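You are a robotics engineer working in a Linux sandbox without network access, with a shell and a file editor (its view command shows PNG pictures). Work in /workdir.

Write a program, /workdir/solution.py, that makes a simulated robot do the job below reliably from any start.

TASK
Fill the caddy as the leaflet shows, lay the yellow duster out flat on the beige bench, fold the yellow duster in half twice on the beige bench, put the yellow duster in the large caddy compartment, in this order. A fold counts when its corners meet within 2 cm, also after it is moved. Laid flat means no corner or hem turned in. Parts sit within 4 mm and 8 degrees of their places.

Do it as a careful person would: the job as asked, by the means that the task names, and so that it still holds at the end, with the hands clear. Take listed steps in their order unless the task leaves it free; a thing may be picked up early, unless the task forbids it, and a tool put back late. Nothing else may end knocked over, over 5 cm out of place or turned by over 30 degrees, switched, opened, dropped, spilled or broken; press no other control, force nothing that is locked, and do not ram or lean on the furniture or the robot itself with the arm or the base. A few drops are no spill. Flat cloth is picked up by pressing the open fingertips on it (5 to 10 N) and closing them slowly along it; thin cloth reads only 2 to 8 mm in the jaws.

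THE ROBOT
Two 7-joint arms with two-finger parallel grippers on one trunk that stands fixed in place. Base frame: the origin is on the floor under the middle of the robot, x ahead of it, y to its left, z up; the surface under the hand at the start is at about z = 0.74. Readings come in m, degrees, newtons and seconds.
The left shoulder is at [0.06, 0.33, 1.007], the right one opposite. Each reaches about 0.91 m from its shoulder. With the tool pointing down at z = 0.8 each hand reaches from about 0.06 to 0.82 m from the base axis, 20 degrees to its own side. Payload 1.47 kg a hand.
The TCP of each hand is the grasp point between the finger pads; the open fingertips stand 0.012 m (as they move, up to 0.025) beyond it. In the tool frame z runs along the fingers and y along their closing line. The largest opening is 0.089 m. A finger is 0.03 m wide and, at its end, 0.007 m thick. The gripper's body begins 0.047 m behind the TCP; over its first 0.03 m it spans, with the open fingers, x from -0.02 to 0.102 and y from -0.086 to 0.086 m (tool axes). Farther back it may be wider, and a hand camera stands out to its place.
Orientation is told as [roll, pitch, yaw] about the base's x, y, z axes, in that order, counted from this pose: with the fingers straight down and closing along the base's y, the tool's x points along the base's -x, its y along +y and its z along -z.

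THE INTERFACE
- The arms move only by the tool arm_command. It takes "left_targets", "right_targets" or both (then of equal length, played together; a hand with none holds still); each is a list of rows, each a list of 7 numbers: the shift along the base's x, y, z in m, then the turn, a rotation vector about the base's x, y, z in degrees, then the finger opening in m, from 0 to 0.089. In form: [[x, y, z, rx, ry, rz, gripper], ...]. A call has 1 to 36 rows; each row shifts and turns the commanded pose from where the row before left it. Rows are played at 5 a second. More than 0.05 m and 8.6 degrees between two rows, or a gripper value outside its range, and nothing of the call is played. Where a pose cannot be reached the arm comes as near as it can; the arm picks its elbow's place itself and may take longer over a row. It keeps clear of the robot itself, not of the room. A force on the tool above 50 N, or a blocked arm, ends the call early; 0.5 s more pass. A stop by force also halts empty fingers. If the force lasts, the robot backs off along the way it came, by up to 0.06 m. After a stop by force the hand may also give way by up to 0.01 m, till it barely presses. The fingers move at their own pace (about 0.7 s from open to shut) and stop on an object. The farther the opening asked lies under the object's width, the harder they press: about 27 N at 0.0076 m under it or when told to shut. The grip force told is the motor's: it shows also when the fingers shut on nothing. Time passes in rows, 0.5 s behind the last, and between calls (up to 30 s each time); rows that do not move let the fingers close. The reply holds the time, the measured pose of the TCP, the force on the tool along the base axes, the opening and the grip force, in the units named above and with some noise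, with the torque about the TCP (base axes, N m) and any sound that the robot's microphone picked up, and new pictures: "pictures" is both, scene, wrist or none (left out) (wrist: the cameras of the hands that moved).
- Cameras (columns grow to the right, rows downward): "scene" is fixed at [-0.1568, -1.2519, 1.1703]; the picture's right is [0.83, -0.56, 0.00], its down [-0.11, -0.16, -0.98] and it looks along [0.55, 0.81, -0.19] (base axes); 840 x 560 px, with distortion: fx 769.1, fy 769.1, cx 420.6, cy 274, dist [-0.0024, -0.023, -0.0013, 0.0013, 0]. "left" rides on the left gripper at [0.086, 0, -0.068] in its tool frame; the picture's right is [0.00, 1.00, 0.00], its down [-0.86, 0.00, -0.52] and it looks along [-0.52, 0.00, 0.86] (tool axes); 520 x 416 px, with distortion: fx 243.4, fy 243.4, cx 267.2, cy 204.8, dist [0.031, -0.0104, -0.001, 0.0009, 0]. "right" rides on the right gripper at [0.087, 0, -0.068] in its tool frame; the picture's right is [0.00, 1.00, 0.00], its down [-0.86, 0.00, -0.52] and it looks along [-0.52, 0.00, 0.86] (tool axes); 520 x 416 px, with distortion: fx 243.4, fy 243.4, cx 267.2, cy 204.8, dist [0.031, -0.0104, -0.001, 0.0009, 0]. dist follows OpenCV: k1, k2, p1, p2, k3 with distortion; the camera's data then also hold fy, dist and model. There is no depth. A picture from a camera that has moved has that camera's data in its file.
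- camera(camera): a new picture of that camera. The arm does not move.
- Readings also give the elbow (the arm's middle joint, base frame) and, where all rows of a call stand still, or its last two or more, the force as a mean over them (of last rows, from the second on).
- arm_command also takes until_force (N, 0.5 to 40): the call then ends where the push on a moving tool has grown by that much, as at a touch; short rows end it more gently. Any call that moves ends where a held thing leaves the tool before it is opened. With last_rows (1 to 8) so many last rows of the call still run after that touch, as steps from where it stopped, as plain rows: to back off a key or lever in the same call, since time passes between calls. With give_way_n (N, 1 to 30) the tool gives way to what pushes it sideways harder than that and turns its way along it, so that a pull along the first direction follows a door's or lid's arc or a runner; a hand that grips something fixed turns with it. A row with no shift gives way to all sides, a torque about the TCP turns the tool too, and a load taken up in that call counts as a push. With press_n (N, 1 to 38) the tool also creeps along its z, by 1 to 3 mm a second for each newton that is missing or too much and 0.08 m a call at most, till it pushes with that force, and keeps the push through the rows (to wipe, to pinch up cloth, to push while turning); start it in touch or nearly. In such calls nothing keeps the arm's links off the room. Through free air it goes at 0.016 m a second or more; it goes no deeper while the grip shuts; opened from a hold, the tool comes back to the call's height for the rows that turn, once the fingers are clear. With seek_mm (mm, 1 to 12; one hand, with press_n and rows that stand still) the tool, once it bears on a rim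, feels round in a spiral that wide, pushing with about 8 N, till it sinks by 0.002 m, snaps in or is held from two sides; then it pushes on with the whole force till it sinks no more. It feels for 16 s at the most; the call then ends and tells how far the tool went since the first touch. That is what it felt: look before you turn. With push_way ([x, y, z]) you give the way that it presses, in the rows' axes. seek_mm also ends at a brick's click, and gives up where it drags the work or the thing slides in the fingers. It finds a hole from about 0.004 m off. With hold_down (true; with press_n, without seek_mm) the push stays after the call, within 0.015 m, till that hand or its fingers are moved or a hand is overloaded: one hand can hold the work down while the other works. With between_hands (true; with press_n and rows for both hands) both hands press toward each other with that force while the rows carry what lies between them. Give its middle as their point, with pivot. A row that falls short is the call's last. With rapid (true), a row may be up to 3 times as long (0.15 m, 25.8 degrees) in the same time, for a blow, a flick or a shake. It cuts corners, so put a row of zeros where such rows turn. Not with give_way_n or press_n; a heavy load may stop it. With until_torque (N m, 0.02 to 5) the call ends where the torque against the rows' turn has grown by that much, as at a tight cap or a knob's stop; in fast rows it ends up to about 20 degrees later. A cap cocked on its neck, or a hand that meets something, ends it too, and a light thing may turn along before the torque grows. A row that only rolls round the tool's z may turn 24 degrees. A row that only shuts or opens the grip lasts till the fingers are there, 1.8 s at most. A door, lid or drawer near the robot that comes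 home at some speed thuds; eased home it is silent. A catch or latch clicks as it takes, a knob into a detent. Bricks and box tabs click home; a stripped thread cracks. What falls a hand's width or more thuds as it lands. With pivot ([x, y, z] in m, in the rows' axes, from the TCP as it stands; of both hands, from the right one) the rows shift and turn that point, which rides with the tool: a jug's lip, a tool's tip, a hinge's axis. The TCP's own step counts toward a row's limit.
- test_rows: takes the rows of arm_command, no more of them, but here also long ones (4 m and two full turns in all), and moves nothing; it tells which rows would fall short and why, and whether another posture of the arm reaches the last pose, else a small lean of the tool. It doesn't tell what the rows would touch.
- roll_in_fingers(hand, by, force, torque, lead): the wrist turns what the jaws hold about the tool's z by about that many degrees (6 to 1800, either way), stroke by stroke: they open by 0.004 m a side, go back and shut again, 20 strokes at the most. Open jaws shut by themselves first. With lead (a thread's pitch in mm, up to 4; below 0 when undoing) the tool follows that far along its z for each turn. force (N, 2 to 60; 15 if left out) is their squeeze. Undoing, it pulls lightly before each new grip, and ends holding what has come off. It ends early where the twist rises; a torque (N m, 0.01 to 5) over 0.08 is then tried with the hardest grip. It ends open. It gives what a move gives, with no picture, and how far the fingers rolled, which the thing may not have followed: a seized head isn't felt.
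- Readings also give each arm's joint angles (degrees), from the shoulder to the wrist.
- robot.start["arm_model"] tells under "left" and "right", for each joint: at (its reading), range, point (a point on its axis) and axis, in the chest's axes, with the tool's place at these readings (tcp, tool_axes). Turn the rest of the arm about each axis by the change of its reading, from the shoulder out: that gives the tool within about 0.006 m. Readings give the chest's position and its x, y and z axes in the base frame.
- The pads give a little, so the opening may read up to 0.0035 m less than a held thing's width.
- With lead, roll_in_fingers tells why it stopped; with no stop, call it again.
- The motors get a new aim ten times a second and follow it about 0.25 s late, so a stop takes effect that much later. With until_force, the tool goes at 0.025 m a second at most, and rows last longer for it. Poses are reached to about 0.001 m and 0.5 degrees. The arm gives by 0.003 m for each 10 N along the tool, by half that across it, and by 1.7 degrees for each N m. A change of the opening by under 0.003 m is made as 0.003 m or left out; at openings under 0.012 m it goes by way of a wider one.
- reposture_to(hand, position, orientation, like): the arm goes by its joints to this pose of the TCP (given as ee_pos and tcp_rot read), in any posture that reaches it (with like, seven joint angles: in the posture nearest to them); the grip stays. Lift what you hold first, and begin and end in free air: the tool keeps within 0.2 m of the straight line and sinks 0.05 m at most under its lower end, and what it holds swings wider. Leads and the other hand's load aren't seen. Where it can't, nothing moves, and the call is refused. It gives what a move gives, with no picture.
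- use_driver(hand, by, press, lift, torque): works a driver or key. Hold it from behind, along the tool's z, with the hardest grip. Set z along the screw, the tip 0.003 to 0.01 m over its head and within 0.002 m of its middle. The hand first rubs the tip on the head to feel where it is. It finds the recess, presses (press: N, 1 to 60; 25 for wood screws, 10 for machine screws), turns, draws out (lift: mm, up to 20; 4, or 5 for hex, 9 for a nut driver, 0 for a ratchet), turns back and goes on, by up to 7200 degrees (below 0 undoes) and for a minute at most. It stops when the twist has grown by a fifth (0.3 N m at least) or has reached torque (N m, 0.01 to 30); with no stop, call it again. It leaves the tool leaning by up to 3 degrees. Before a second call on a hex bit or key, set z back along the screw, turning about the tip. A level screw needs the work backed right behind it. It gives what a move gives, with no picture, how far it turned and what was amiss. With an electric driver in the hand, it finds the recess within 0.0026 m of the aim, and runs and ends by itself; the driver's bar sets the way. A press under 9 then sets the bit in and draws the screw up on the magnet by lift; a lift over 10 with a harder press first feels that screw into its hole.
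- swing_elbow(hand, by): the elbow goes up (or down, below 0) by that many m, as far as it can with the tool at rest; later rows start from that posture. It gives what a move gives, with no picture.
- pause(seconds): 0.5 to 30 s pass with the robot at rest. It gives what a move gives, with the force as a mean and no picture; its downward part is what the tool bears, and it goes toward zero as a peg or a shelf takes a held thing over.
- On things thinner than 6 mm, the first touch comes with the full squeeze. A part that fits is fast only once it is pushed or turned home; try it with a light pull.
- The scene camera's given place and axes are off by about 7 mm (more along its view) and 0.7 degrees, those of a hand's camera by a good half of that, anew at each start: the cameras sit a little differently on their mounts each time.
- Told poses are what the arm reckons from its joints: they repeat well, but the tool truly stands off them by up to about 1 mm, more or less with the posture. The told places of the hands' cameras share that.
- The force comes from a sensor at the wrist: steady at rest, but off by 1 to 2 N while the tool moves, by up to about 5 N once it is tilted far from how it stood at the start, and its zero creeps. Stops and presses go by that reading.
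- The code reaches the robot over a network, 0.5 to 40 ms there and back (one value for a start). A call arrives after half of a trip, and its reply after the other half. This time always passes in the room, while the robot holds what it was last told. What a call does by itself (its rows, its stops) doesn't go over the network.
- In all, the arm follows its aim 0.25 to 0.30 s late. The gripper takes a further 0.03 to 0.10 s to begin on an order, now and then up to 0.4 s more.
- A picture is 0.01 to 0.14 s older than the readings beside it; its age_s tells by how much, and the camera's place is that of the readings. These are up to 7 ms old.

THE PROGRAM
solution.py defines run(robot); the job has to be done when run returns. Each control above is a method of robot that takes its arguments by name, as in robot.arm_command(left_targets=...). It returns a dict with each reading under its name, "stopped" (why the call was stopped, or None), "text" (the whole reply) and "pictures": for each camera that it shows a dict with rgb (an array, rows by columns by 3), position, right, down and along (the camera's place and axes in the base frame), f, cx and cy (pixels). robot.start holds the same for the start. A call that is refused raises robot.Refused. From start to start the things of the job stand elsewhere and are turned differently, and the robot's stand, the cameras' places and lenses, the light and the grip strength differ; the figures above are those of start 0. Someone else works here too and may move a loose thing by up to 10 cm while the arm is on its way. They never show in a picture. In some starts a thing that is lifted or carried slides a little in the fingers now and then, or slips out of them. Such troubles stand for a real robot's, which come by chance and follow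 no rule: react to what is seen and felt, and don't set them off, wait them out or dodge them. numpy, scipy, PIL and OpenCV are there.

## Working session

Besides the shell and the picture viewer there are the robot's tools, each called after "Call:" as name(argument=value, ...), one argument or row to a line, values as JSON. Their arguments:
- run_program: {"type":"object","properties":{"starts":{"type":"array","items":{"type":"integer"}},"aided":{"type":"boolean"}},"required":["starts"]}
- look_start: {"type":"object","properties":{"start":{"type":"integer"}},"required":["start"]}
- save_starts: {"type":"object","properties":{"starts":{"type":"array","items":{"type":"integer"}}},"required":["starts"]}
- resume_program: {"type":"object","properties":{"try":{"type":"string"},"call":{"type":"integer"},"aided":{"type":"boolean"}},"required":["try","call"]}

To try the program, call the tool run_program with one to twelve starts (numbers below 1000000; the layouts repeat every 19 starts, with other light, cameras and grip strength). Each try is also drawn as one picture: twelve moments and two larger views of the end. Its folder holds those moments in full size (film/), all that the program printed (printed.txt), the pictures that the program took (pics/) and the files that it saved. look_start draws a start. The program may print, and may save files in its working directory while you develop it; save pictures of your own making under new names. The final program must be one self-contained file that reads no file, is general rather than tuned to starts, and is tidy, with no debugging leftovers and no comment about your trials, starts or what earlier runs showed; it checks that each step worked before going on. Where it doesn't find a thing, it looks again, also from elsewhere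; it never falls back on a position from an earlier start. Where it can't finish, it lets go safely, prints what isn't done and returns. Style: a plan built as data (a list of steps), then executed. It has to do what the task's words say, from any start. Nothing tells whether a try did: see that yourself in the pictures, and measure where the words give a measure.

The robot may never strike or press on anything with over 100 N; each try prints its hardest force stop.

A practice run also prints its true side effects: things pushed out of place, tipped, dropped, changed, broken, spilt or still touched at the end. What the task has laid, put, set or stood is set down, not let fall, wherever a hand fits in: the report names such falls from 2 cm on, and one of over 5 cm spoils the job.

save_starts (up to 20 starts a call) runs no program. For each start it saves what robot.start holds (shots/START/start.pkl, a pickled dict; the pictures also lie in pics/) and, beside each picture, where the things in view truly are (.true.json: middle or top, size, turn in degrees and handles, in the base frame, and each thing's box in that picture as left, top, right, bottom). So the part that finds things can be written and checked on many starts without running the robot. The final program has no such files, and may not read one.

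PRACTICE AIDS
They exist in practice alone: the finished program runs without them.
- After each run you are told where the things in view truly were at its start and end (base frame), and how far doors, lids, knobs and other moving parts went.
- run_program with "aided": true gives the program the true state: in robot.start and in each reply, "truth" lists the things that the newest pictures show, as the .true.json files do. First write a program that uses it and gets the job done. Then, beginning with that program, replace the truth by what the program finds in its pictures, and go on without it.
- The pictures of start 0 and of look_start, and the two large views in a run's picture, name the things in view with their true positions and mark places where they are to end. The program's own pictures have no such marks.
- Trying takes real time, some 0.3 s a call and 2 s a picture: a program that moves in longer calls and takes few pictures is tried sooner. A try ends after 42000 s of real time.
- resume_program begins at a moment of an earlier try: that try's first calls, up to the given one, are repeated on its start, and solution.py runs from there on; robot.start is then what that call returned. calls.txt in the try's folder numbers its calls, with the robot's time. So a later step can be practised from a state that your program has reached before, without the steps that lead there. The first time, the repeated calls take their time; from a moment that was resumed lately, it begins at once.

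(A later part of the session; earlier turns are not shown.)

```bash
cd /workdir && cat src/30_things.py src/40_grips.py
```

```text
# ---------------------------------------------------------------- rigid things

TEAL, PINK, BLUE = vec(-1, 0.8, 0.2), vec(0.5, -1, 0.5), vec(-0.2, -0.8, 1)
BRIGHT = vec(0.5, 0.0, 0.5)
DIVIDER_TOP = CADDY_FLOOR + 0.044


@dataclass(eq=False)
class Shape:
    """How a thing looks and what room it takes, in its own frame: x to its back, z as on the bench."""
    colour: np.ndarray
    outline: np.ndarray
    body: np.ndarray
    top: float
    round: bool = False


def shell(half_x, half_y, top):
    """Points on the walls of an upright box."""
    xs, ys = (np.linspace(-half, half, int(half / 0.005) + 2) for half in (half_x, half_y))
    zs = np.arange(top, BENCH, -0.015)
    return np.concatenate([box(xs, ys[[0, -1]], zs), box(xs[[0, -1]], ys, zs)])


def divider(length):
    return Shape(BRIGHT, box((-0.0015, 0.0015), (-length / 2, length / 2), [DIVIDER_TOP]),
                 shell(0.0015, length / 2, DIVIDER_TOP), DIVIDER_TOP)


def bottle(colour, outline, *profile):
    heights = np.arange(profile[-1][1], 0, -0.008)
    radii = np.interp(heights, *np.transpose(profile)[::-1])
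    return Shape(colour, outline, rings(*zip(radii, heights), count=16), BENCH + profile[-1][1], round=True)


CADDY = Shape(TEAL, box(*np.outer(CADDY_HALF, (-1, 1)), (BENCH, CADDY_RIM)), shell(*CADDY_HALF, CADDY_RIM), CADDY_RIM)
LONG_DIVIDER, SHORT_DIVIDER = divider(0.199), divider(0.097)
SPONGE = Shape(PINK, box((-0.015, 0.008), (-0.042, 0.042), [BENCH + 0.06]), shell(0.015, 0.042, BENCH + 0.06),
               BENCH + 0.06)
CREAM = bottle(PINK, rings((0.014, 0.113), (0.014, 0.133)),
               (0.028, 0.083), (0.014, 0.113), (0.014, 0.134), (0.004, 0.142))
SPRAY = bottle(BLUE, rings((0.023, 0.087), (0.023, 0.098), (0.013, 0.115)),
               (0.023, 0.098), (0.0135, 0.115), (0.0135, 0.134), (0.008, 0.136), (0.008, 0.152))
RACK_PLACES = (Pose(-0.0175, 0, 0), Pose(0.0175, -0.066, 0), Pose(0.0175, 0.066, 0))


def level_map(views, image_of, points):
    """The mean over the views of an image's values at the points, and how many views show each point."""
    total, count = np.zeros(points.shape[:-1]), np.zeros(points.shape[:-1])
    for view in views:
        pixels = view.project(points)
        shown = view.shows(pixels)
        total += shown * view.sample(image_of(view), pixels)
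        count += shown
    return total / np.maximum(count, 1), count


def best_match(evidence, points, inside, reach, halo, yaws):
    """The pose at which a pattern covers most evidence and its halo least, with a score of up to 1."""
    step = points[1, 0, 0] - points[0, 0, 0]
    spots, best = grid((0, 0), (reach + halo,) * 2, step, 0.0), (-1.0, None)
    for yaw in yaws:
        local = Pose(0, 0, yaw).local(spots)
        pattern = inside(local[..., 0], local[..., 1])
        around = ~pattern & (ndimage.distance_transform_edt(~pattern) * step <= halo)
        kernel = pattern / pattern.sum() - 0.7 * around / around.sum()
        score = cv2.filter2D(evidence.astype(np.float32), -1, kernel, borderType=cv2.BORDER_CONSTANT)
        index = np.unravel_index(np.argmax(score), score.shape)
        best = max(best, (float(score[index]), Pose(*points[index][:2], yaw)), key=lambda match: match[0])
    return best


def search(shape, views, centre, half):
    """The rough pose of a coloured thing: where the views agree on its colour at the height of its widest part."""
    z, step, inside, reach, yaws = {
        CADDY: (CADDY_RIM, 0.004, lambda x, y: (abs(x) < CADDY_HALF[0]) & (abs(y) < CADDY_HALF[1]), 0.19,
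                range(-40, 41, 2)),
        SPONGE: (SPONGE.top, 0.002, lambda x, y: (abs(x + 0.0035) < 0.0115) & (abs(y) < 0.042), 0.046,
                 range(-90, 90, 5)),
        CREAM: (BENCH + 0.13, 0.002, lambda x, y: np.hypot(x, y) < 0.014, 0.016, [0]),
        SPRAY: (BENCH + 0.098, 0.002, lambda x, y: np.hypot(x, y) < 0.023, 0.025, [0]),
    }[shape]
    points = grid(centre, half, step, z)
    mean, count = level_map(views, lambda view: view.share(shape.colour), points)
    evidence = (1.5 * mean ** 2 - 0.5) * np.minimum(count / min(len(views), 2), 1)
    score, pose = best_match(evidence, points, inside, reach, 0.012, yaws)
    return pose if score > 0.25 else None


def search_rack(views, centre, half):
    """The rough pose of the rack, by the bright top edges of its three dividers."""
    points = grid(centre, half, 0.0015, DIVIDER_TOP)
    mean, _ = level_map(views, lambda view: np.log(view.smooth @ BRIGHT + 10), points)
    ridge = np.clip(mean - np.maximum(np.roll(mean, 3, 0), np.roll(mean, -3, 0)), 0, 0.3) / 0.3

    def inside(x, y):
        return np.any([(abs(x - place.x) < 0.0015) & (abs(y - place.y) < length / 2)
                       for place, length in zip(RACK_PLACES, (0.199, 0.097, 0.097))], 0)

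    score, pose = best_match(ridge, points, inside, 0.12, 0.005, np.arange(-6, 6.1, 1.0))
    return pose if score > 0.12 else None


def find_edges(view, shape, pose, reach):
    """Along the shape's outline: its points, the nearest edges of its colour, their normals, and the points tried."""
    seen = pose.world(shape.outline) - view.eye
    hull = shape.outline[cv2.convexHull(np.float32(seen[:, :2] / -seen[:, 2:]), returnPoints=False)[:, 0]]
    points, along = [], []
    for start, end in zip(hull, np.roll(hull, -1, 0)):
        count = max(round(norm(end - start) / 0.003), 1)
        points += [start + (end - start) * (k + 0.5) / count for k in range(count)]
        along += [(end - start) / norm(end - start)] * count
    points = np.array(points)
    pixels = view.project(pose.world(points))
    tangents = view.project(pose.world(points + np.array(along) * 0.001)) - pixels
    tangents /= np.linalg.norm(tangents, axis=1, keepdims=True) + 1e-9
    normals = tangents[:, ::-1] * (-1, 1)
    offsets = np.arange(-reach - 2.5, reach + 2.6, 0.5)
    strips = (pixels[:, None, None] + normals[:, None, None] * offsets[:, None, None]
              + tangents[:, None, None] * np.arange(-1.0, 1.1)[:, None])
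    tried = view.shows(strips).all((1, 2))
    colours = view.sample(view.rgb, strips).mean(2)
    drop = -ndimage.gaussian_filter1d(colours @ shape.colour, 1.5, axis=1, order=1)[:, 5:-5]
    index, height = peak(drop)
    found = tried & (height > 0.017 * (colours.mean((1, 2)) + 20)) & (index > 0.5) & (index < drop.shape[1] - 1.5)
    edges = pixels + normals * (offsets[5] + index / 2)[:, None]
    return points[found], edges[found], normals[found], int(tried.sum())


def fit_outline(shape, views, pose, reach=8, slack=None):
    """Refines a pose on the edges in the views and tells which share of the outline bears it out.

    With `slack` (m, degrees) the views' camera mount is refined too, by about that much."""
    start = views[0].mount.copy()
    spread = np.repeat(slack, 3) if slack else np.ones(0)
    state = np.concatenate([[pose.x, pose.y, pose.yaw, 0.0], np.zeros(len(spread))])
    guess, unit = state.copy(), np.concatenate([[0.001, 0.001, 0.5, 0.2], spread])

    def misses(values):
        mount = start + values[4:] if slack else start
        trial = Pose(*values[:3], pose.lift)
        return np.concatenate([((view.project(trial.world(points), mount) - edges) * normals).sum(1)
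                               + values[3] for view, (points, edges, normals, _) in zip(views, found)])

    def cost(values):
        doubt = np.concatenate([[0.02, 0.02, 0.01 if shape.round else 10.0, 0.3], spread])
        return np.concatenate([misses(values) * weights, (values - guess) / doubt])

    for its_reach in (reach, (reach + 2) / 2, 2, 2):
        found = [find_edges(view, shape, Pose(*state[:3], pose.lift), its_reach) for view in views]
        if sum(len(points) for points, *_ in found) < 8:
            return pose, 0.0
        for width in (its_reach, its_reach / 2, its_reach / 4):
            weights = 1 / np.sqrt(1 + (misses(state) / width) ** 2)
            state = least_squares(cost, state, x_scale=unit, max_nfev=6).x
        if slack:
            views[0].mount[:] = start + state[4:]
    return Pose(*state[:3], pose.lift), float((np.abs(misses(state)) < 1.2).sum() / sum(tried for *_, tried in found))


def white_side_back(views, pose):
    """The sponge's pose, turned half round if its white layer lies on the other side of the pink."""
    turned = pose.then(Pose(-0.007, 0, 180))
    strip = box((0.0105, 0.0125), np.linspace(-0.035, 0.035, 15), [SPONGE.top])
    return max(pose, turned, key=lambda one: level_map(views, lambda view: view.rgb.min(2), one.world(strip))[0].mean())


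def label_yaw(shape, views, pose):
    """The bottle's yaw by the side edges of its label, which is at the front, and how well they show."""
    half, colour = (60, -BLUE + vec(0.5, -0.5, 0)) if shape is SPRAY else (53, PINK)
    steps = np.arange(1.0, 25.0, 1.5)
    angles = np.outer((-1, 1), (half,))[:, None] + np.outer((1, -1), steps)[:, None] * vec(1, -1)[:, None]
    out = -np.stack([np.cos(np.radians(angles)), np.sin(np.radians(angles)), 0 * angles], -1)
    radius = 0.023 if shape is SPRAY else (abs(out / (0.023, 0.025, 1)) ** 3.2).sum(-1, keepdims=True) ** (-1 / 3.2)
    surface = (out * radius)[..., None, :] + UP * (BENCH + np.linspace(0.052, 0.074, 6))[:, None]
    yaws = np.arange(-180.0, 180.0)
    turns = turn(np.outer(yaws, UP))
    points, normals = (np.einsum("yij,...j->y...i", turns, own) for own in (surface, out))
    points += pose.centre
    scores, weights = np.zeros(360), np.zeros(360)
    for view in views:
        pixels, sight = view.project(points), view.eye - points[..., 0, :]
        distance = np.linalg.norm(sight, axis=-1)
        facing = (sight * normals).sum(-1) / distance
        weight = np.clip(facing - 0.15, 0, 0.4) * view.shows(pixels).all(-1) * np.minimum(0.3 / distance, 1)
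        weight = weight.min(2) * np.exp(-steps / 10)
        tint = view.sample(view.smooth @ colour / (view.light + 12), pixels).mean(-1)
        scores += ((tint[:, :, 0] - tint[:, :, 1]) * weight).sum((1, 2))
        weights += weight.sum((1, 2))
    best = int(np.argmax(scores))
    return yaws[best], scores[best]


# ---------------------------------------------------------------- choosing a grip

@dataclass(eq=False)
class Part:
    """One part of the kit: its place in the caddy's frame, the jaws' openings, and grips as (offset, depth)."""
    name: str
    shape: Shape
    home: Pose
    width: float
    approach: float
    shut: float
    grips: tuple


LONG = Part("long divider", LONG_DIVIDER, Pose(0, -0.046, 90), 0.003, 0.014, 0.0,
            ((0.0, 0.026), (0.012, 0.026), (0.025, 0.02), (0.04, 0.02), (0.06, 0.026)))
FAR = Part("far short divider", SHORT_DIVIDER, Pose(0.034, -0.101, 0), 0.003, 0.014, 0.0,
           ((0.0, 0.026), (0.012, 0.026), (0.024, 0.026)))
NEAR = replace(FAR, name="near short divider", home=Pose(-0.034, -0.101, 0))
PAD = Part("sponge", SPONGE, Pose(-0.0678, -0.1003, 0, 0.003), 0.03, 0.046, 0.021,
           ((0.0, 0.024), (0.012, 0.024), (0.024, 0.024)))
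CLEANER = Part("cream cleaner", CREAM, Pose(0, -0.1003, 0, 0.003), 0.028, 0.05, 0.0, ((0.0, 0.028),))
SPRAYER = Part("glass spray", SPRAY, Pose(0.0678, -0.1003, 0, 0.003), 0.027, 0.05, 0.0, ((0.0, 0.035),))
DIVIDERS, LOOSE = (LONG, FAR, NEAR), (PAD, CLEANER, SPRAYER)


@dataclass
class Grip:
    """The tool's pose in the frame of the part that it holds."""
    point: np.ndarray
    axes: np.ndarray
    cost: float = 0.0

    def on(self, pose, lift=0.0):
        return pose.world(self.point) + UP * lift, turn(UP * pose.yaw) @ self.axes

    def holding(self, points, place, axes):
        """Where the part's points are with the tool at that pose."""
        return (points - self.point) @ self.axes @ axes.T + place


def grips_of(part):
    """All ways to take a standing part from above."""
    yaws = range(0, 360, 15) if part.shape.round else (90, 270)
    for yaw, pitch, (offset, depth) in product(yaws, (0, 10, -10, 20, -20, 30, -30), part.grips):
        axes = tool(yaw, pitch)
        for y in {offset, -offset}:
            point = vec(0.0, y, part.shape.top - depth + 0.006) - (tip_length(part.width) - 0.006) * axes[:, 2]
            yield Grip(point, axes, abs(pitch) / 10 + offset / 0.02)


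def room_for(part, grip, pose, obstacles):
    """The least gap between the obstacles and the gripper on its way down to the grip, less a margin for tall ones."""
    near = obstacles[np.linalg.norm((obstacles - pose.world(grip.point))[:, :2], axis=1) < 0.19]
    margins = 0.004 * (near[:, 2] > SPONGE.top + 0.004)
    return min((gripper_gaps(*grip.on(pose, up), part.approach, near) - margins).min(initial=1.0)
               for up in (0.0, 0.03, 0.06))


def carrying_lift(hands, part, grip, start, goal, obstacles):
    """The highest lift within reach at which part and gripper pass over all obstacles; or None."""
    tree = cKDTree(obstacles)
    for lift in (0.18, 0.15, 0.12, 0.09):
        ends = [hands.posture(LEFT, *grip.on(pose, lift), part.approach) for pose in (goal, start)]
        if any(joints is None for joints in ends):
            continue
        route = hands.route(LEFT, *ends[::-1], part.width)
        for joints in np.concatenate([np.linspace(*leg, 10) for leg in zip(route, route[1:])]):
            points, _, axes = hands.arm[LEFT].forward(joints)
            if min(tree.query(grip.holding(part.shape.body, points[7], axes))[0].min(),
                   gripper_gaps(points[7], axes, part.width, obstacles).min()) < 0.015:
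                return None
        return lift
    return None


def choose_grip(hands, part, start, goals, obstacles):
    """The best grip that takes the part from its start to one of the goals, that goal and the lift; or None."""
    options, tall = [], obstacles[obstacles[:, 2] > CADDY_RIM + 0.005]
    for grip in grips_of(part):
        room = room_for(part, grip, start, tall if part in DIVIDERS else obstacles)
        for goal in goals if room > 0.001 else []:
            least, cost = min(room, room_for(part, grip, goal, tall)), grip.cost
            for place, axes in (grip.on(start), grip.on(goal)):
                wrist = abs((yaw_and_lean(axes)[0] - hands.arm[LEFT].outward(place)) % 360 - 180)
                cost += wrist / 180 + max(wrist - 140, 0) / 10
            if least > 0.001:
                options.append((cost + max(0.008 - least, 0) / 0.002, grip, goal))
    for _, grip, goal in sorted(options, key=lambda option: option[0]):
        if all(hands.posture(LEFT, *grip.on(pose), part.approach) is not None for pose in (goal, start)):
            lift = carrying_lift(hands, part, grip, start, goal, obstacles)
            if lift:
                return grip, goal, lift
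    return None
```

```bash
cd /workdir && cat src/50_scene.py src/60_caddy.py dev/e.py dev/wrap.py
```

```text
# ---------------------------------------------------------------- keeping track of the kit

class Scene:
    """Where the caddy, the rack and the parts stand, as last seen by the left hand's camera."""

    def __init__(self, hands):
        self.hands = hands
        self.caddy = self.rack = None
        self.where = {}

    def home(self, part):
        return self.caddy.then(part.home)

    def obstacles(self, skip=None):
        heights = np.arange(0, 0.27, 0.015)
        leaflet = self.rack.world([(0.27 + 0.7 * height, y, BENCH + height)
                                   for height in heights for y in np.arange(-0.24, 0.241, 0.015)])
        return np.concatenate([leaflet, self.caddy.world(CADDY.body)]
                              + [pose.world(part.shape.body) for part, pose in self.where.items() if part is not skip])

    def uncovered(self, views, spot=None, skip=None):
        """The views without the loose parts that stand nearer to the camera than the spot."""
        return [view.without([pose.world(part.shape.body) for part, pose in self.where.items()
                              if part in LOOSE and part is not skip and
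                              (spot is None or norm((pose.centre - view.eye)[:2]) < norm((spot - view.eye)[:2]))])
                for view in views]

    def find_caddy(self, views, slack=None):
        views = self.uncovered(views)
        pose, support = fit_outline(CADDY, views, self.caddy, 14 if slack else 5, slack) if self.caddy else (None, 0)
        if support < 0.6:
            pose = search(CADDY, views, (0.6, 0.35), (0.3, 0.45))
            pose, support = fit_outline(CADDY, views, pose, 14, slack) if pose else (None, 0)
        if support < (0.6 if self.caddy else 0.2):
            return False
        before, self.caddy = self.caddy, pose
        for part, its_pose in self.where.items():
            if np.all(abs(before.local(its_pose.centre)[:2]) < CADDY_HALF):
                self.where[part] = pose.then(before.sees(its_pose))
        return True

    def find_rack(self, views):
        self.rack = search_rack(views, (self.caddy.x - 0.16, self.caddy.y), (0.2, 0.3))
        if self.rack:
            self.hands.wall = self.rack.y + 0.28
            self.where.update((part, self.rack.then(place)) for part, place in zip(DIVIDERS, RACK_PLACES))
        return self.rack is not None

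    def follow(self, part, views, reach=5):
        """Refines the part's pose if it is seen at about its last known place."""
        if part not in self.where:
            return False
        pose = self.where[part]
        pose, support = fit_outline(part.shape, self.uncovered(views, pose.centre, part), pose, reach)
        if support > 0.4:
            self.where[part] = pose
        return support > 0.4

    def find(self, part, views):
        """Searches the bench for a loose part."""
        if part is not PAD and PAD in self.where:
            views = [view.without([self.where[PAD].world(SPONGE.body)]) for view in views]
        pose = search(part.shape, views, (self.rack.x + 0.03, self.rack.y - 0.12), (0.2, 0.42))
        if pose is None:
            return False
        pose.lift = part.home.lift * np.all(abs(self.caddy.local(pose.centre)[:2]) < CADDY_HALF)
        pose, support = fit_outline(part.shape, views, pose, 5)
        if support > 0.4:
            self.where[part] = white_side_back(views, pose) if part is PAD else pose
        return support > 0.4

    def look_around(self):
        """Yields pictures of the caddy and the rack from all sides that the arm can get to."""
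        for x, y, z, wrist, pitch in ((-0.05, -0.22, 1.1, 80, 10), (-0.22, -0.15, 1.15, 60, 10), (0.03, 0, 1.05, 170, 10),
                                      (-0.18, 0, 1.2, 170, 31), (-0.05, 0.12, 1.08, 250, 10), (-0.22, 0.15, 1.15, 300, 10)):
            eye = at(self.caddy.centre + vec(x, y, 0), z)
            eye[1] = min(eye[1], self.hands.wall - 0.05)
            axes = tool(self.hands.arm[LEFT].outward(eye) + wrist, pitch)
            if self.hands.posture(LEFT, eye - axes @ CAMERA_IN_TOOL, axes) is not None:
                yield self.hands.look_from(LEFT, eye - axes @ CAMERA_IN_TOOL, axes)

    def survey(self):
        """Finds the caddy, the rack and the parts, and learns from the caddy how the camera sits on the hand."""
        views = []
        for x, y in ((0.46, 0.33), (0.5, 0.1), (0.56, 0.3)):
            views.append(self.hands.look_from(LEFT, vec(x, y, 1.15), tool(180, CAMERA_TILT)))
            if self.find_caddy(views):
                break
        else:
            raise Trouble("the caddy was not found")
        for view in self.look_around():
            views.append(view)
            if len(views) >= 3 and not self.rack:
                self.find_caddy(views, slack=(0.004, 0.4))
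                self.find_rack(views)
        self.find_caddy(views, slack=(0.003, 0.3))
        views = [view.blank([]) for view in views]
        if not self.find_rack(views):
            raise Trouble("the rack with the dividers was not found")
        for part in LOOSE:
            if not self.find(part, views):
                self.hunt(part)

    def hunt(self, part):
        """Looks for a part from all sides; the other loose ones are followed on the way."""
        self.hands.rise(LEFT)
        self.hands.grip([LEFT], OPEN)
        views = list(self.look_around())
        self.find_caddy(views)
        seen = {one: self.follow(one, views) or one in LOOSE and self.find(one, views) for one in (*LOOSE, part)}
        if not seen[part]:
            raise Trouble(f"the {part.name} was not found")

    def read_label(self, part):
        """Walks round a bottle until an edge of its label shows well."""
        views, out = [], self.hands.arm[LEFT].outward(self.where[part].centre)
        for wrist in (180, 90, 270, 30, 330, 135, 225):
            view = self.hands.look_at(LEFT, at(self.where[part].centre, BENCH + 0.07), out + wrist, 40, 0.3)
            views += [view] if view else []
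            if view and not self.follow(part, [view], 8):
                if self.find(part, [view]):
                    views = [view]
                else:
                    self.hunt(part)
                    views = []
            pose = self.where[part]
            pose.yaw, strength = label_yaw(part.shape, self.uncovered(views, pose.centre, part), pose)
            if strength > 0.5:
                return


# ---------------------------------------------------------------- filling the caddy

SLOT_SEARCH = [(0, 0, 0), (0.8, 0, 0), (-0.8, 0, 0), (0, 0.7, 0), (0, -0.7, 0), (1.6, 0, 0), (-1.6, 0, 0),
               *product((0.6, -0.6), (0.8, -0.8), (0.3, -0.3)), *product((0, 1.3, -1.3), (1.5, -1.5), (0,))]


class Packer:
    """Moves the kit's parts with the left hand."""

    def __init__(self, hands, scene):
        self.hands = hands
        self.scene = scene

    def fit(self, part):
        """Brings the part to its place in the caddy and checks it there."""
        for _ in range(5):
            if part.shape.round:
                self.scene.read_label(part)
            turns = (0, 180) if part in DIVIDERS else (0,)
            if self.move(part, [self.scene.home(part).then(Pose(0, 0, yaw)) for yaw in turns]):
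                if self.sits_right(part):
                    return
        raise Trouble(f"the {part.name} is not in its place")

    def move(self, part, goals):
        choice = choose_grip(self.hands, part, self.scene.where[part], goals, self.scene.obstacles(part))
        if choice is None:
            raise Trouble(f"the {part.name} cannot be reached")
        grip, goal, lift = choice
        log('PLAN',part.name,self.scene.where[part],goal,lift,grip.point,yaw_and_lean(grip.axes))
        if not self.take(part, grip, lift):
            return False
        self.hands.travel(LEFT, *grip.on(goal, lift))
        self.check_hold(part)
        return self.put(part, grip, self.scene.caddy.sees(goal), lift)

    def take(self, part, grip, lift):
        hands, scene = self.hands, self.scene
        planned = scene.where[part]
        hands.rise(LEFT)
        hands.travel(LEFT, *grip.on(planned, lift if part in DIVIDERS else 0.11))
        for up in (None, 0.05):
            if up:
                hands.go(LEFT, Aim(*grip.on(scene.where[part], up)))
            hands.wait([LEFT], 1)
            ok = scene.follow(part, [hands.look(LEFT)])
            log('FOLLOW',part.name,ok,scene.where[part],terr(part,scene.where[part]))
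            if not ok or norm(scene.where[part].centre - planned.centre) > 0.006:
                scene.hunt(part)
                return False
        pose = scene.where[part]
        hands.grip([LEFT], part.approach, 4)
        if part in DIVIDERS and room_for(part, grip, pose, scene.caddy.world(CADDY.body)) < 0.003:
            self.lower(grip, pose, [(0.023, 0.002)], 3.0)
            for opening in (0.024, 0.034, part.approach):
                hands.grip([LEFT], opening)
        if self.lower(grip, pose, [(0.0, 0.004)], 3.0) > 0.004:
            hands.rise(LEFT)
            return False
        hands.grip([LEFT], part.shut, 4)
        hands.shift(LEFT, UP * 0.03, step=0.01)
        hands.go(LEFT, Aim(*grip.on(pose, lift)))
        self.check_hold(part)
        return True

    def check_hold(self, part):
        if not (0.0015 < self.hands.width(LEFT) < part.width + 0.003 and self.hands.squeeze(LEFT) > 1.2):
            log('LOST',part.name,self.hands.place(LEFT),self.hands.width(LEFT),self.hands.squeeze(LEFT))
            self.hands.rise(LEFT); self.hands.grip([LEFT],OPEN); list(self.scene.look_around())
            raise Trouble('lost '+part.name)

    def sight_caddy(self, part, grip):
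        """Looks for the caddy past the part in the hand."""
        hands, scene = self.hands, self.scene
        hands.wait([LEFT], 1)
        view, axes = hands.look(LEFT), hands.axes(LEFT)
        top = grip.holding(UP * part.shape.top, hands.place(LEFT), axes)
        held = Pose(top[0], top[1], bearing((axes @ grip.axes.T)[:, 0]), top[2] - part.shape.top)
        before = scene.caddy
        ok = scene.find_caddy([view.without([grip.holding(part.shape.body, hands.place(LEFT), axes)])])
        log('HOVER',part.name,ok,before.sees(scene.caddy),'TRUE',tslide(part,held))

    def lower(self, grip, pose, stages, force):
        """Lowers the tool through the stages (height, step a row) until it touches; tells its height over the pose."""
        place, axes = grip.on(pose)
        heights = [self.hands.aim[LEFT].place[2] - place[2]]
        self.hands.go(LEFT, Aim(place + UP * heights[0], axes))
        for height, step in stages:
            heights += list(np.linspace(heights[-1], height, max(math.ceil((heights[-1] - height) / step), 0) + 1)[1:])
        self.hands.go(LEFT, *[Aim(place + UP * height) for height in heights], until_force=force)
        return self.hands.place(LEFT)[2] - place[2]

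    def slot_in(self, part, grip, inside):
        """Feels for the slot: first lengthwise past the caddy's rim, then sideways between the ribs."""
        hands, goal = self.hands, self.scene.caddy.then(inside)
        ribs = 0.043 if part is LONG else 0.021
        if part is not LONG:
            off_wall = self.scene.caddy.then(replace(inside, y=inside.y + 0.002))
            self.lower(grip, off_wall, [(0.04, 0.003), (0.034, 0.005)], 2.0)
        for across, along, yaw in SLOT_SEARCH:
            aim = goal.then(Pose(across / 1000, along / 1000, yaw))
            height = self.lower(grip, aim, [(ribs + 0.007, 0.002), (ribs - 0.004, 0.0008)], 2.0)
            through = not hands.reading["stopped"]
            if through:
                height = self.lower(grip, aim, [(0.01, 0.003), (-0.005, 0.0015)], 4.0)
            e=goal.local(grip.holding(UP*0.765,hands.place(LEFT),hands.axes(LEFT)))
            log('DOWN',part.name,across,along,yaw,through,round(height,4),np.round(e[:2]*1000,1),hands.reading['left_torque'])
            self.check_hold(part)
            if height < ribs - 0.004:
                return True
            hands.shift(LEFT, UP * (0.007 if part is LONG else 0.004))
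        return False

    def put(self, part, grip, inside, lift):
        hands, scene = self.hands, self.scene
        scene.where.pop(part, None)
        hands.go(LEFT, Aim(*grip.on(scene.caddy.then(inside), min(lift, 0.1))))
        self.sight_caddy(part, grip)
        goal = scene.caddy.then(inside)
        hands.go(LEFT, Aim(*grip.on(goal, 0.068)))
        self.check_hold(part)
        if part in LOOSE:
            log('DOWN',part.name,round(self.lower(grip, goal, [(0.016, 0.005), (-0.005, 0.0015)], 2.0),4))
        elif not self.slot_in(part, grip, inside):
            hands.look(LEFT)
            raise Trouble('blocked')
        self.check_hold(part)
        hands.grip([LEFT], part.width + (0.005 if part is PAD else 0.01))
        hands.shift(LEFT, UP * 0.04, step=0.02)
        hands.go(LEFT, Aim(*grip.on(goal, lift), OPEN))
        scene.where[part] = goal
        return True

    def sits_right(self, part):
        hands, scene = self.hands, self.scene
        views = [hands.look(LEFT), hands.look_at(LEFT, at(scene.where[part].centre, BENCH + 0.06), 60, 35, 0.32)]
        a = scene.find_caddy(views)
        b = scene.follow(part, views, 8)
        pose = scene.where[part]
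        if part.shape.round:
            pose.yaw, strength = label_yaw(part.shape, scene.uncovered(views, pose.centre, part), pose)
            log('label',strength)
        miss = scene.home(part).sees(pose)
        log('SITS',part.name,a,b,miss,'true',terr(part,tpose('caddy').then(part.home)))
        return True
def run(robot):
    H=Hands(robot); S=Scene(H); P=Packer(H,S)
    H.park(RIGHT)
    S.survey()
    log('SURVEY',H.mount[LEFT],tpose('caddy').sees(S.caddy),[terr(p,q) for p,q in S.where.items()])
    try:
        for p in DIVIDERS+LOOSE: P.fit(p)
    except Trouble as e: print('TROUBLE',e); return
    H.park(LEFT)

import pickle as _pk, time as _tm, sys as _sys, traceback as _tb
np.set_printoptions(precision=4,suppress=True,linewidth=200)
_log=open('log.txt','w')
def log(*a): _log.write(' '.join(str(x) for x in a)+'\n'); _log.flush()
_print=print
def print(*a): _print(*a); log('PRINT',*a)
TRUTH={}
Pose.__repr__=lambda p:f"({p.x*1000:.1f},{p.y*1000:.1f},{wrap(p.yaw):.2f}"+(f",z{p.lift*1000:.0f})" if abs(p.lift)>1e-4 else ")")
def tpose(n): t=TRUTH.get(n); return Pose(*t['centre'][:2],t['yaw']+90) if t else Pose(0,0,0)
def terr(part,pose):
    """true pose seen from the given one"""
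    ns={'long divider':['long divider'],'sponge':['pink sponge'],'cream cleaner':['cream cleaner bottle'],'glass spray':['glass spray bottle']}.get(part.name,['short divider0','short divider1'])
    return min((replace(pose,lift=0).sees(tpose(n)) for n in ns),key=lambda p:norm(p.centre))
def tnames(part): return {'long divider':['long divider'],'sponge':['pink sponge'],'cream cleaner':['cream cleaner bottle'],'glass spray':['glass spray bottle']}.get(part.name,['short divider0','short divider1'])
def tslide(part,held):
    ts=[TRUTH[n] for n in tnames(part) if n in TRUTH]
    if not ts: return ''
    t=max(ts,key=lambda t:t['centre'][2]); d=held.sees(Pose(*t['centre'][:2],t['yaw']+90))
    return f"{replace(d,lift=0)} dz{(t['centre'][2]+t['size'][2]/2-held.lift-part.shape.top)*1000:.0f} tilt{t.get('tilt')}"
class _Rec:
    def __init__(s,r): s._r=r; s.start=r.start; s.Refused=r.Refused; s.n=0; s.t0=_tm.time(); s.clock=0; s.note(r.start)
    def note(s,r):
        k=0
        for t in r.get('truth') or []:
            n=t['name']
            if n=='short divider': n+=str(k); k+=1
            TRUTH[n]=t
    def __getattr__(s,name):
        f=getattr(s._r,name)
        def call(**kw):
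            r=f(**kw); s.n+=1; s.note(r); s.clock=r.get('clock',s.clock)
            fr=_sys._getframe(1); names=[]
            while fr and len(names)<3:
                n=fr.f_code.co_name
                if n not in ('play','move','go','look','shift','<module>','<lambda>','run','_run','<listcomp>','<genexpr>') and fr.f_code.co_filename==call.__code__.co_filename: names.append(n)
                fr=fr.f_back
            tag='<'.join(names)
            if name=='camera':
                p=r['pictures'][kw['camera']]
                _pk.dump({'tag':tag,'cam':kw['camera'],'truth':r.get('truth'),'reading':{k:v for k,v in getattr(s,'last',{}).items() if k not in('pictures','text')},'pic':dict(p)},open(f'v_{s.n:04d}.pkl','wb'))
                log(f'  #{s.n} camera {kw["camera"]} {tag}')
            elif name=='test_rows': log(f'  #{s.n} test {tag}',[str(v)[:110] for k,v in r.items() if 'short' in k])
            else:
                s.last=r
                hs=[h for h in HANDS if h+'_targets' in kw or kw.get('hand')==h] or HANDS
                ex=[l[:150] for l in r['text'].split('\n') if not l.startswith(('clock','left_','right_','chest')) and 'joints allow' not in l]
                log(f'  #{s.n} {s.clock:.0f}s/{_tm.time()-s.t0:.0f} {tag}',*[f"{h[0]}:{np.array(r[h+'_ee_pos'])} {np.array(r[h+'_tcp_rot'])} F{np.array(r[h+'_wrist_force'])} T{np.array(r[h+'_torque'])} w{r[h+'_grip_width']} j{np.round(r[h+'_joint angles']).astype(int).tolist()}".replace('  ',' ') for h in hs],*ex)
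            return r
        return call
_run=run
def run(robot):
    try: _run(_Rec(robot))
    except Exception: log(_tb.format_exc()); raise
```

```bash
cd /workdir && cat dev/x0.py tools/lib.py tools/b.sh tools/s.sh tools/views.py tools/montage.py; ls runs
```

```text
import math, time, pickle, os
import numpy as np, cv2
from scipy.spatial.transform import Rotation as Rot
np.set_printoptions(precision=4,suppress=True,linewidth=160)
R0=np.diag([-1.,1.,-1.])
H=('left','right')
SH={'left':np.array([0.06,0.33]),'right':np.array([0.06,-0.33])}
_log=open('log.txt','w')
def print(*a): _log.write(' '.join(str(x) for x in a)+'\n'); _log.flush()
def rpy(r,p,y): return Rot.from_euler('xyz',[r,p,y],degrees=True).as_matrix()@R0
def tip(g): return 0.012+math.sqrt(0.055**2-(0.035465-(0.089-g)/2)**2)-0.042039
def V(*a): return np.array(a,float)
def compose(yaw,lean=(0,0)):
    return Rot.from_rotvec([lean[0],lean[1],0],degrees=True).as_matrix()@Rot.from_euler('z',yaw,degrees=True).as_matrix()@R0
def split(R):
    z=-R[:,2]; ax=np.cross([0,0,1],z); n=np.linalg.norm(ax)
    lean=ax/n*math.degrees(math.atan2(n,z[2])) if n>1e-9 else np.zeros(3)
    M=Rot.from_rotvec(lean,degrees=True).as_matrix().T@R@R0
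    return math.degrees(math.atan2(M[1,0],M[0,0])),lean[:2]
def az(h,p): return math.degrees(math.atan2(p[1]-SH[h][1],p[0]-SH[h][0]))
class Bot:
    def __init__(s,robot):
        s.r=robot; s.last=robot.start; s.n=0; s.t0=time.time()
        s.g={h:0.089 for h in H}
        if 'left_ee_pos' not in s.last: s.last=robot.pause(seconds=0.5)
        for h in H:
            w=s.last[h+'_grip_width']; s.g[h]=0.0 if w<0.012 else min(w,0.089)
    def p(s,h): return np.array(s.last[h+'_ee_pos'])
    def R(s,h): return rpy(*s.last[h+'_tcp_rot'])
    def f(s,h): return np.array(s.last[h+'_wrist_force'])
    def w(s,h): return s.last[h+'_grip_width']
    def j(s,h): return s.last[h+'_joint angles']
    def st(s,tag='',hs=H):
        print(f"[{s.last['clock']:.1f} {time.time()-s.t0:.0f}s] {tag}",*[f"{h[0]}:{s.p(h)} F{s.f(h)} w{s.w(h)} g{s.last[h+'_grip_force']}" for h in hs], (s.last['stopped'] or '')[:60])
    def extra(s,r=None):
        r=r or s.last
        return [l for l in r['text'].split('\n') if not l.startswith(('clock','left_','right_','chest')) and 'joints allow' not in l]
    def rows(s,rows,**kw):
        n=len(next(iter(rows.values())))
        for i in range(0,n,36):
            s.last=s.r.arm_command(**{h+'_targets':[[float(x) for x in r] for r in v[i:i+36]] for h,v in rows.items()},**kw)
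            if s.last['stopped']: break
        for h in rows: s.g[h]=rows[h][-1][6]
        return s.last
    def path(s,paths,step=0.04,turn=8.0,**kw):
        cur={};rows={h:[] for h in paths}
        for h in paths:
            yaw,lean=split(s.R(h)); j7=s.j(h)[6]
            guess=az(h,s.p(h))+(180+j7 if h=='left' else 180-j7)
            cur[h]=(s.p(h),yaw+360*round((guess-yaw)/360),lean,s.g[h])
        for k in range(len(next(iter(paths.values())))):
            seg={};n=1
            for h in paths:
                p,R,g=(list(paths[h][k])+[None,None])[:3]
                p0,y0,l0,g0=cur[h]
                p=p0 if p is None else np.array(p,float); g=g0 if g is None else g
                if R is None: y,l=y0,l0
                else:
                    y,l=split(R); y=az(h,p)+(y-az(h,p))%360
                n=max(n,int(math.ceil(max(np.linalg.norm(p-p0)/step,math.hypot(y-y0,np.linalg.norm(l-l0))/turn*1.0)-1e-6)))
                seg[h]=(cur[h],(p,y,l,g)); cur[h]=(p,y,l,g)
            for h in paths:
                (p0,y0,l0,g0),(p,y,l,g)=seg[h]
                Rs=[compose(y0+(y-y0)*i/n,l0+(l-l0)*i/n) for i in range(n+1)]
                rows[h]+=[[*((p-p0)/n),*Rot.from_matrix(Rs[i+1]@Rs[i].T).as_rotvec(degrees=True),g] for i in range(n)]
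        s.rows(rows,**kw)
        for h in paths:
            e=s.p(h)-cur[h][0]
            if (s.last['stopped'] or np.linalg.norm(e)>0.003) and 'until_force' not in kw: print('MOVE',h,cur[h][0],e,s.last['stopped'],s.extra(),s.j(h))
        return s.last
    def go(s,h,p=None,R=None,g=None,**kw): return s.path({h:[(p,R,g)]},**kw)
    def rel(s,h,d,g=None,**kw): return s.go(h,s.p(h)+np.array(d),None,g,**kw)
    def shot(s,c,tag=''):
        r=s.r.camera(camera=c); s.n+=1
        pickle.dump(r,open(f'shot_{s.n:02d}_{c}_{tag}.pkl','wb'))
        for t in r.get('truth',[]):
            if t['name']=='yellow duster':
                if getattr(s,'cloth',{}).get('own_corners')!=t['own_corners']: print('  shot',s.n,c,tag,'open',t['lies_open'],'top',t['top_z'],t['own_corners'])
                s.cloth=t
        return r
    def pinch(s,hs,force=7):
        s.path({h:[(V(*s.p(h)[:2],0.7445+tip(s.g[h])),)] for h in hs})
        s.rows({h:[[0,0,0,0,0,0,s.g[h]]]*3+[[0,0,0,0,0,0,0]]*3 for h in hs},press_n=force); s.st('pinch',hs)
def thing(r,name): return [t for t in r['truth'] if t['name']==name]
def D(yaw,pitch=0,roll=0): return rpy(roll,pitch,yaw)
def U(a): return V(math.cos(math.radians(a)),math.sin(math.radians(a)),0)
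def ang(v): return math.degrees(math.atan2(v[1],v[0]))
def unit(v): v=np.array(v,float).copy(); v[2]=0; return v/np.linalg.norm(v)
def at(p,z): return V(p[0],p[1],z)
def stretch(b,lim=1.0):
    for i in range(14):
        u=unit(b.p('left')-b.p('right'))
        T=(b.f('right')-b.f('left'))@u/2
        if T>lim: break
        b.path({'left':[(b.p('left')+u*0.003,)],'right':[(b.p('right')-u*0.003,)]})
    b.st(f'stretched {np.linalg.norm(b.p("left")-b.p("right")):.3f}')
def view(b,c):
    b.path({'left':[(at(b.p('left'),1.0),),([0.40,0.25,1.05],)],'right':[(at(b.p('right'),1.0),),([c[0],c[1]-0.03,1.0],D(90,31),0.089)]})
    b.go('right',g=0.0)
    b.shot('right'); b.shot('scene')
def release(b,hs,g=0.05,up=0.05):
    b.path({h:[(None,None,g),(None,None,g),(None,None,g),(b.p(h)+V(0,0,up),None,g)] for h in hs}); b.st('released',hs)
def lay(b,hs,u,L,drag=0.06,zend=0.769,step=0.02):
    """hands start with the hem ~2cm above the bench; L = hanging length below the fingertips"""
    z0=0.765+L
    P=[(0.02,z0+0.005),(0.04,z0-0.012),(0.04+drag,z0-0.022),(0.02+drag+L*0.85,0.765+0.17*L),(0.02+drag+L,zend)]
    b.path({h:[(at(b.p(h)+u*s,z),) for s,z in P] for h in hs},step=step); b.st('laid',hs)
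    return P[-1][0]
def gaps(b):
    C=np.array(b.cloth['own_corners']); print('   gaps',[round(float(np.linalg.norm(C[i]-C[j])),3) for i in range(4) for j in range(i)])
def lay2(b,hs,u,L,drag=0.04,lean=45,hend=0.012,step=0.015):
    """tip path; the tool leans with its top ahead"""
    P=[(0.02,L+0.005,0.15),(0.04,L-0.012,0.3),(0.04+drag,L-0.022,0.5),(0.02+drag+L*0.85,hend+0.17*L,1),(0.02+drag+L*0.97,hend,1)]
    ax=np.cross([0,0,1],u)[:2]; paths={}
    for h in hs:
        yaw,_=split(b.R(h)); p0=b.p(h); paths[h]=[]
        for s,z,k in P:
            R=compose(yaw,ax*lean*k); paths[h].append((at(p0+u*s,0.741+z)-R[:,2]*0.0243,R))
    b.path(paths,step=step,turn=6); b.st('laid',hs)
def release2(b,hs,g=0.02):
    b.path({h:[(None,None,g),(None,None,g),(None,None,g),(b.p(h)-b.R(h)[:,2]*0.04,None,g),(b.p(h)-b.R(h)[:,2]*0.04+V(0,0,0.05),None,g)] for h in hs},step=0.02); b.st('released',hs)
import glob,sys,pickle,json
for _f in sorted(glob.glob('/workdir/src/*.py')): exec(compile(open(_f).read(),_f,'exec'))
sys.path.insert(0,'/workdir/tools')
from montage import montage
from views import load
from layouts import things as layout
np.set_printoptions(precision=4,suppress=True,linewidth=180)
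def u8(rgb,gain=1.0): return np.clip(np.asarray(rgb)[...,::-1]*gain,0,255).astype(np.uint8).copy()
def show(ims,cols=3,scale=1.0,labs=None): montage(ims,cols,'/workdir/viz/m.png',scale,labs or [str(i) for i in range(len(ims))])
def mk(r,m):
    h=r['cam']; rd=r['reading']; ro,pi,ya=rd[h+'_tcp_rot']
    return View(r['pic'],m,[f@tool(ya,pi,ro).T+np.array(rd[h+'_ee_pos']) for f in finger_parts(rd[h+'_grip_width'])])
def err(p,t): return f"({(p.x-t['centre'][0])*1000:.1f},{(p.y-t['centre'][1])*1000:.1f},{wrap(p.yaw-t['yaw']-90):.1f})" if p else None
def tp(t): return Pose(*t['centre'][:2],t['yaw']+90)
def history(run,names=None):
    """prints the changes of the true poses over a run"""
    last={}
    for n,r in load(run).items():
        k=0
        for t in r['truth'] or []:
            nm=t['name']
            if nm=='short divider': nm+=str(k); k+=1
            if 'centre' not in t or nm in('yellow duster',) or (names and nm not in names): continue
            v=(t['centre'],t.get('yaw'),t.get('tilt'))
            if last.get(nm)!=v: print(n,r['tag'][:24],nm,*v)
            last[nm]=v
#!/bin/bash
# b.sh [experiment file] : development build
cd /workdir; cat src/*.py $1 dev/wrap.py > solution.py; python -m py_compile solution.py && rm -rf __pycache__
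#!/bin/bash
# s.sh RUN pattern : filtered logs
for f in /workdir/runs/$1_*/log.txt; do echo "== $(basename $(dirname $f))"; grep -E "$2" $f | sed 's/j\[[^]]*\]//' | cut -c1-${3:-170}; done
import sys,glob,pickle,cv2,os,numpy as np
sys.path.insert(0,'/workdir/tools')
from montage import montage
def load(run):
    """run like '016_start4' -> dict call -> record with picture"""
    d={}
    for f in sorted(glob.glob(f'/workdir/runs/{run}/v_*.pkl')):
        r=pickle.load(open(f,'rb')); n=int(f[-8:-4]); r['n']=n
        g=sorted(glob.glob(f'/workdir/runs/{run}/pics/*.png'))[3+len(d):]
        if 'rgb' not in r['pic']: r['pic']['rgb']=cv2.imread(g[0])[:,:,::-1].copy()
        d[n]=r
    return d
if __name__=='__main__':
    cols=int(sys.argv[1]); sc=float(sys.argv[2]); ims=[];labs=[]
    for a in sys.argv[3:]:
        run,*idx=a.split(':'); d=load(run)
        for n in (eval('['+idx[0]+']') if idx else d):
            if n not in d: continue
            i=d[n]['pic']['rgb'][:,:,::-1].copy()
            if d[n]['cam']=='scene': i=cv2.resize(i,(624,416),interpolation=cv2.INTER_AREA)[:,52:572]
            ims.append(i); labs.append(f"{run.split('start')[1]}#{n} {d[n]['tag'][:28]}")
    montage(ims,cols,'/workdir/viz/m.png',sc,labs)
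import sys, cv2, numpy as np
def montage(files, cols, out, scale=1.0, labels=None):
    ims=[cv2.imread(f) if isinstance(f,str) else f for f in files]
    ims=[cv2.resize(i,None,fx=scale,fy=scale,interpolation=cv2.INTER_AREA if scale<1 else cv2.INTER_CUBIC) for i in ims]
    h=max(i.shape[0] for i in ims); w=max(i.shape[1] for i in ims)
    rows=(len(ims)+cols-1)//cols
    M=np.zeros((rows*h,cols*w,3),np.uint8)
    for k,i in enumerate(ims):
        r,c=divmod(k,cols); M[r*h:r*h+i.shape[0],c*w:c*w+i.shape[1]]=i
        l=labels[k] if labels else (files[k][-28:] if isinstance(files[k],str) else str(k))
        cv2.putText(M,l,(c*w+3,r*h+14),0,0.45,(0,0,0),3); cv2.putText(M,l,(c*w+3,r*h+14),0,0.45,(255,255,255),1)
    cv2.imwrite(out,M)
if __name__=='__main__':
    montage(sys.argv[4:],int(sys.argv[2]),sys.argv[1],float(sys.argv[3]))
002_start1
003_start1
004_start1
005_start1
006_start1
007_start1
008_start1
009_start1
010_start1
011_start1
012_start1
013_start1
014_start1
015_start1
016_start12
016_start16
016_start4
016_start8
017_start8
018_start0
018_start1
018_start14
018_start16
018_start6
018_start8
019_start1
019_start8
020_start1
021_start1
021_start8
022_start13
022_start16
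022_start2
022_start5
022_start7
022_start8
023_start13
023_start16
023_start17
023_start2
023_start23
023_start30
023_start7
023_start8
```

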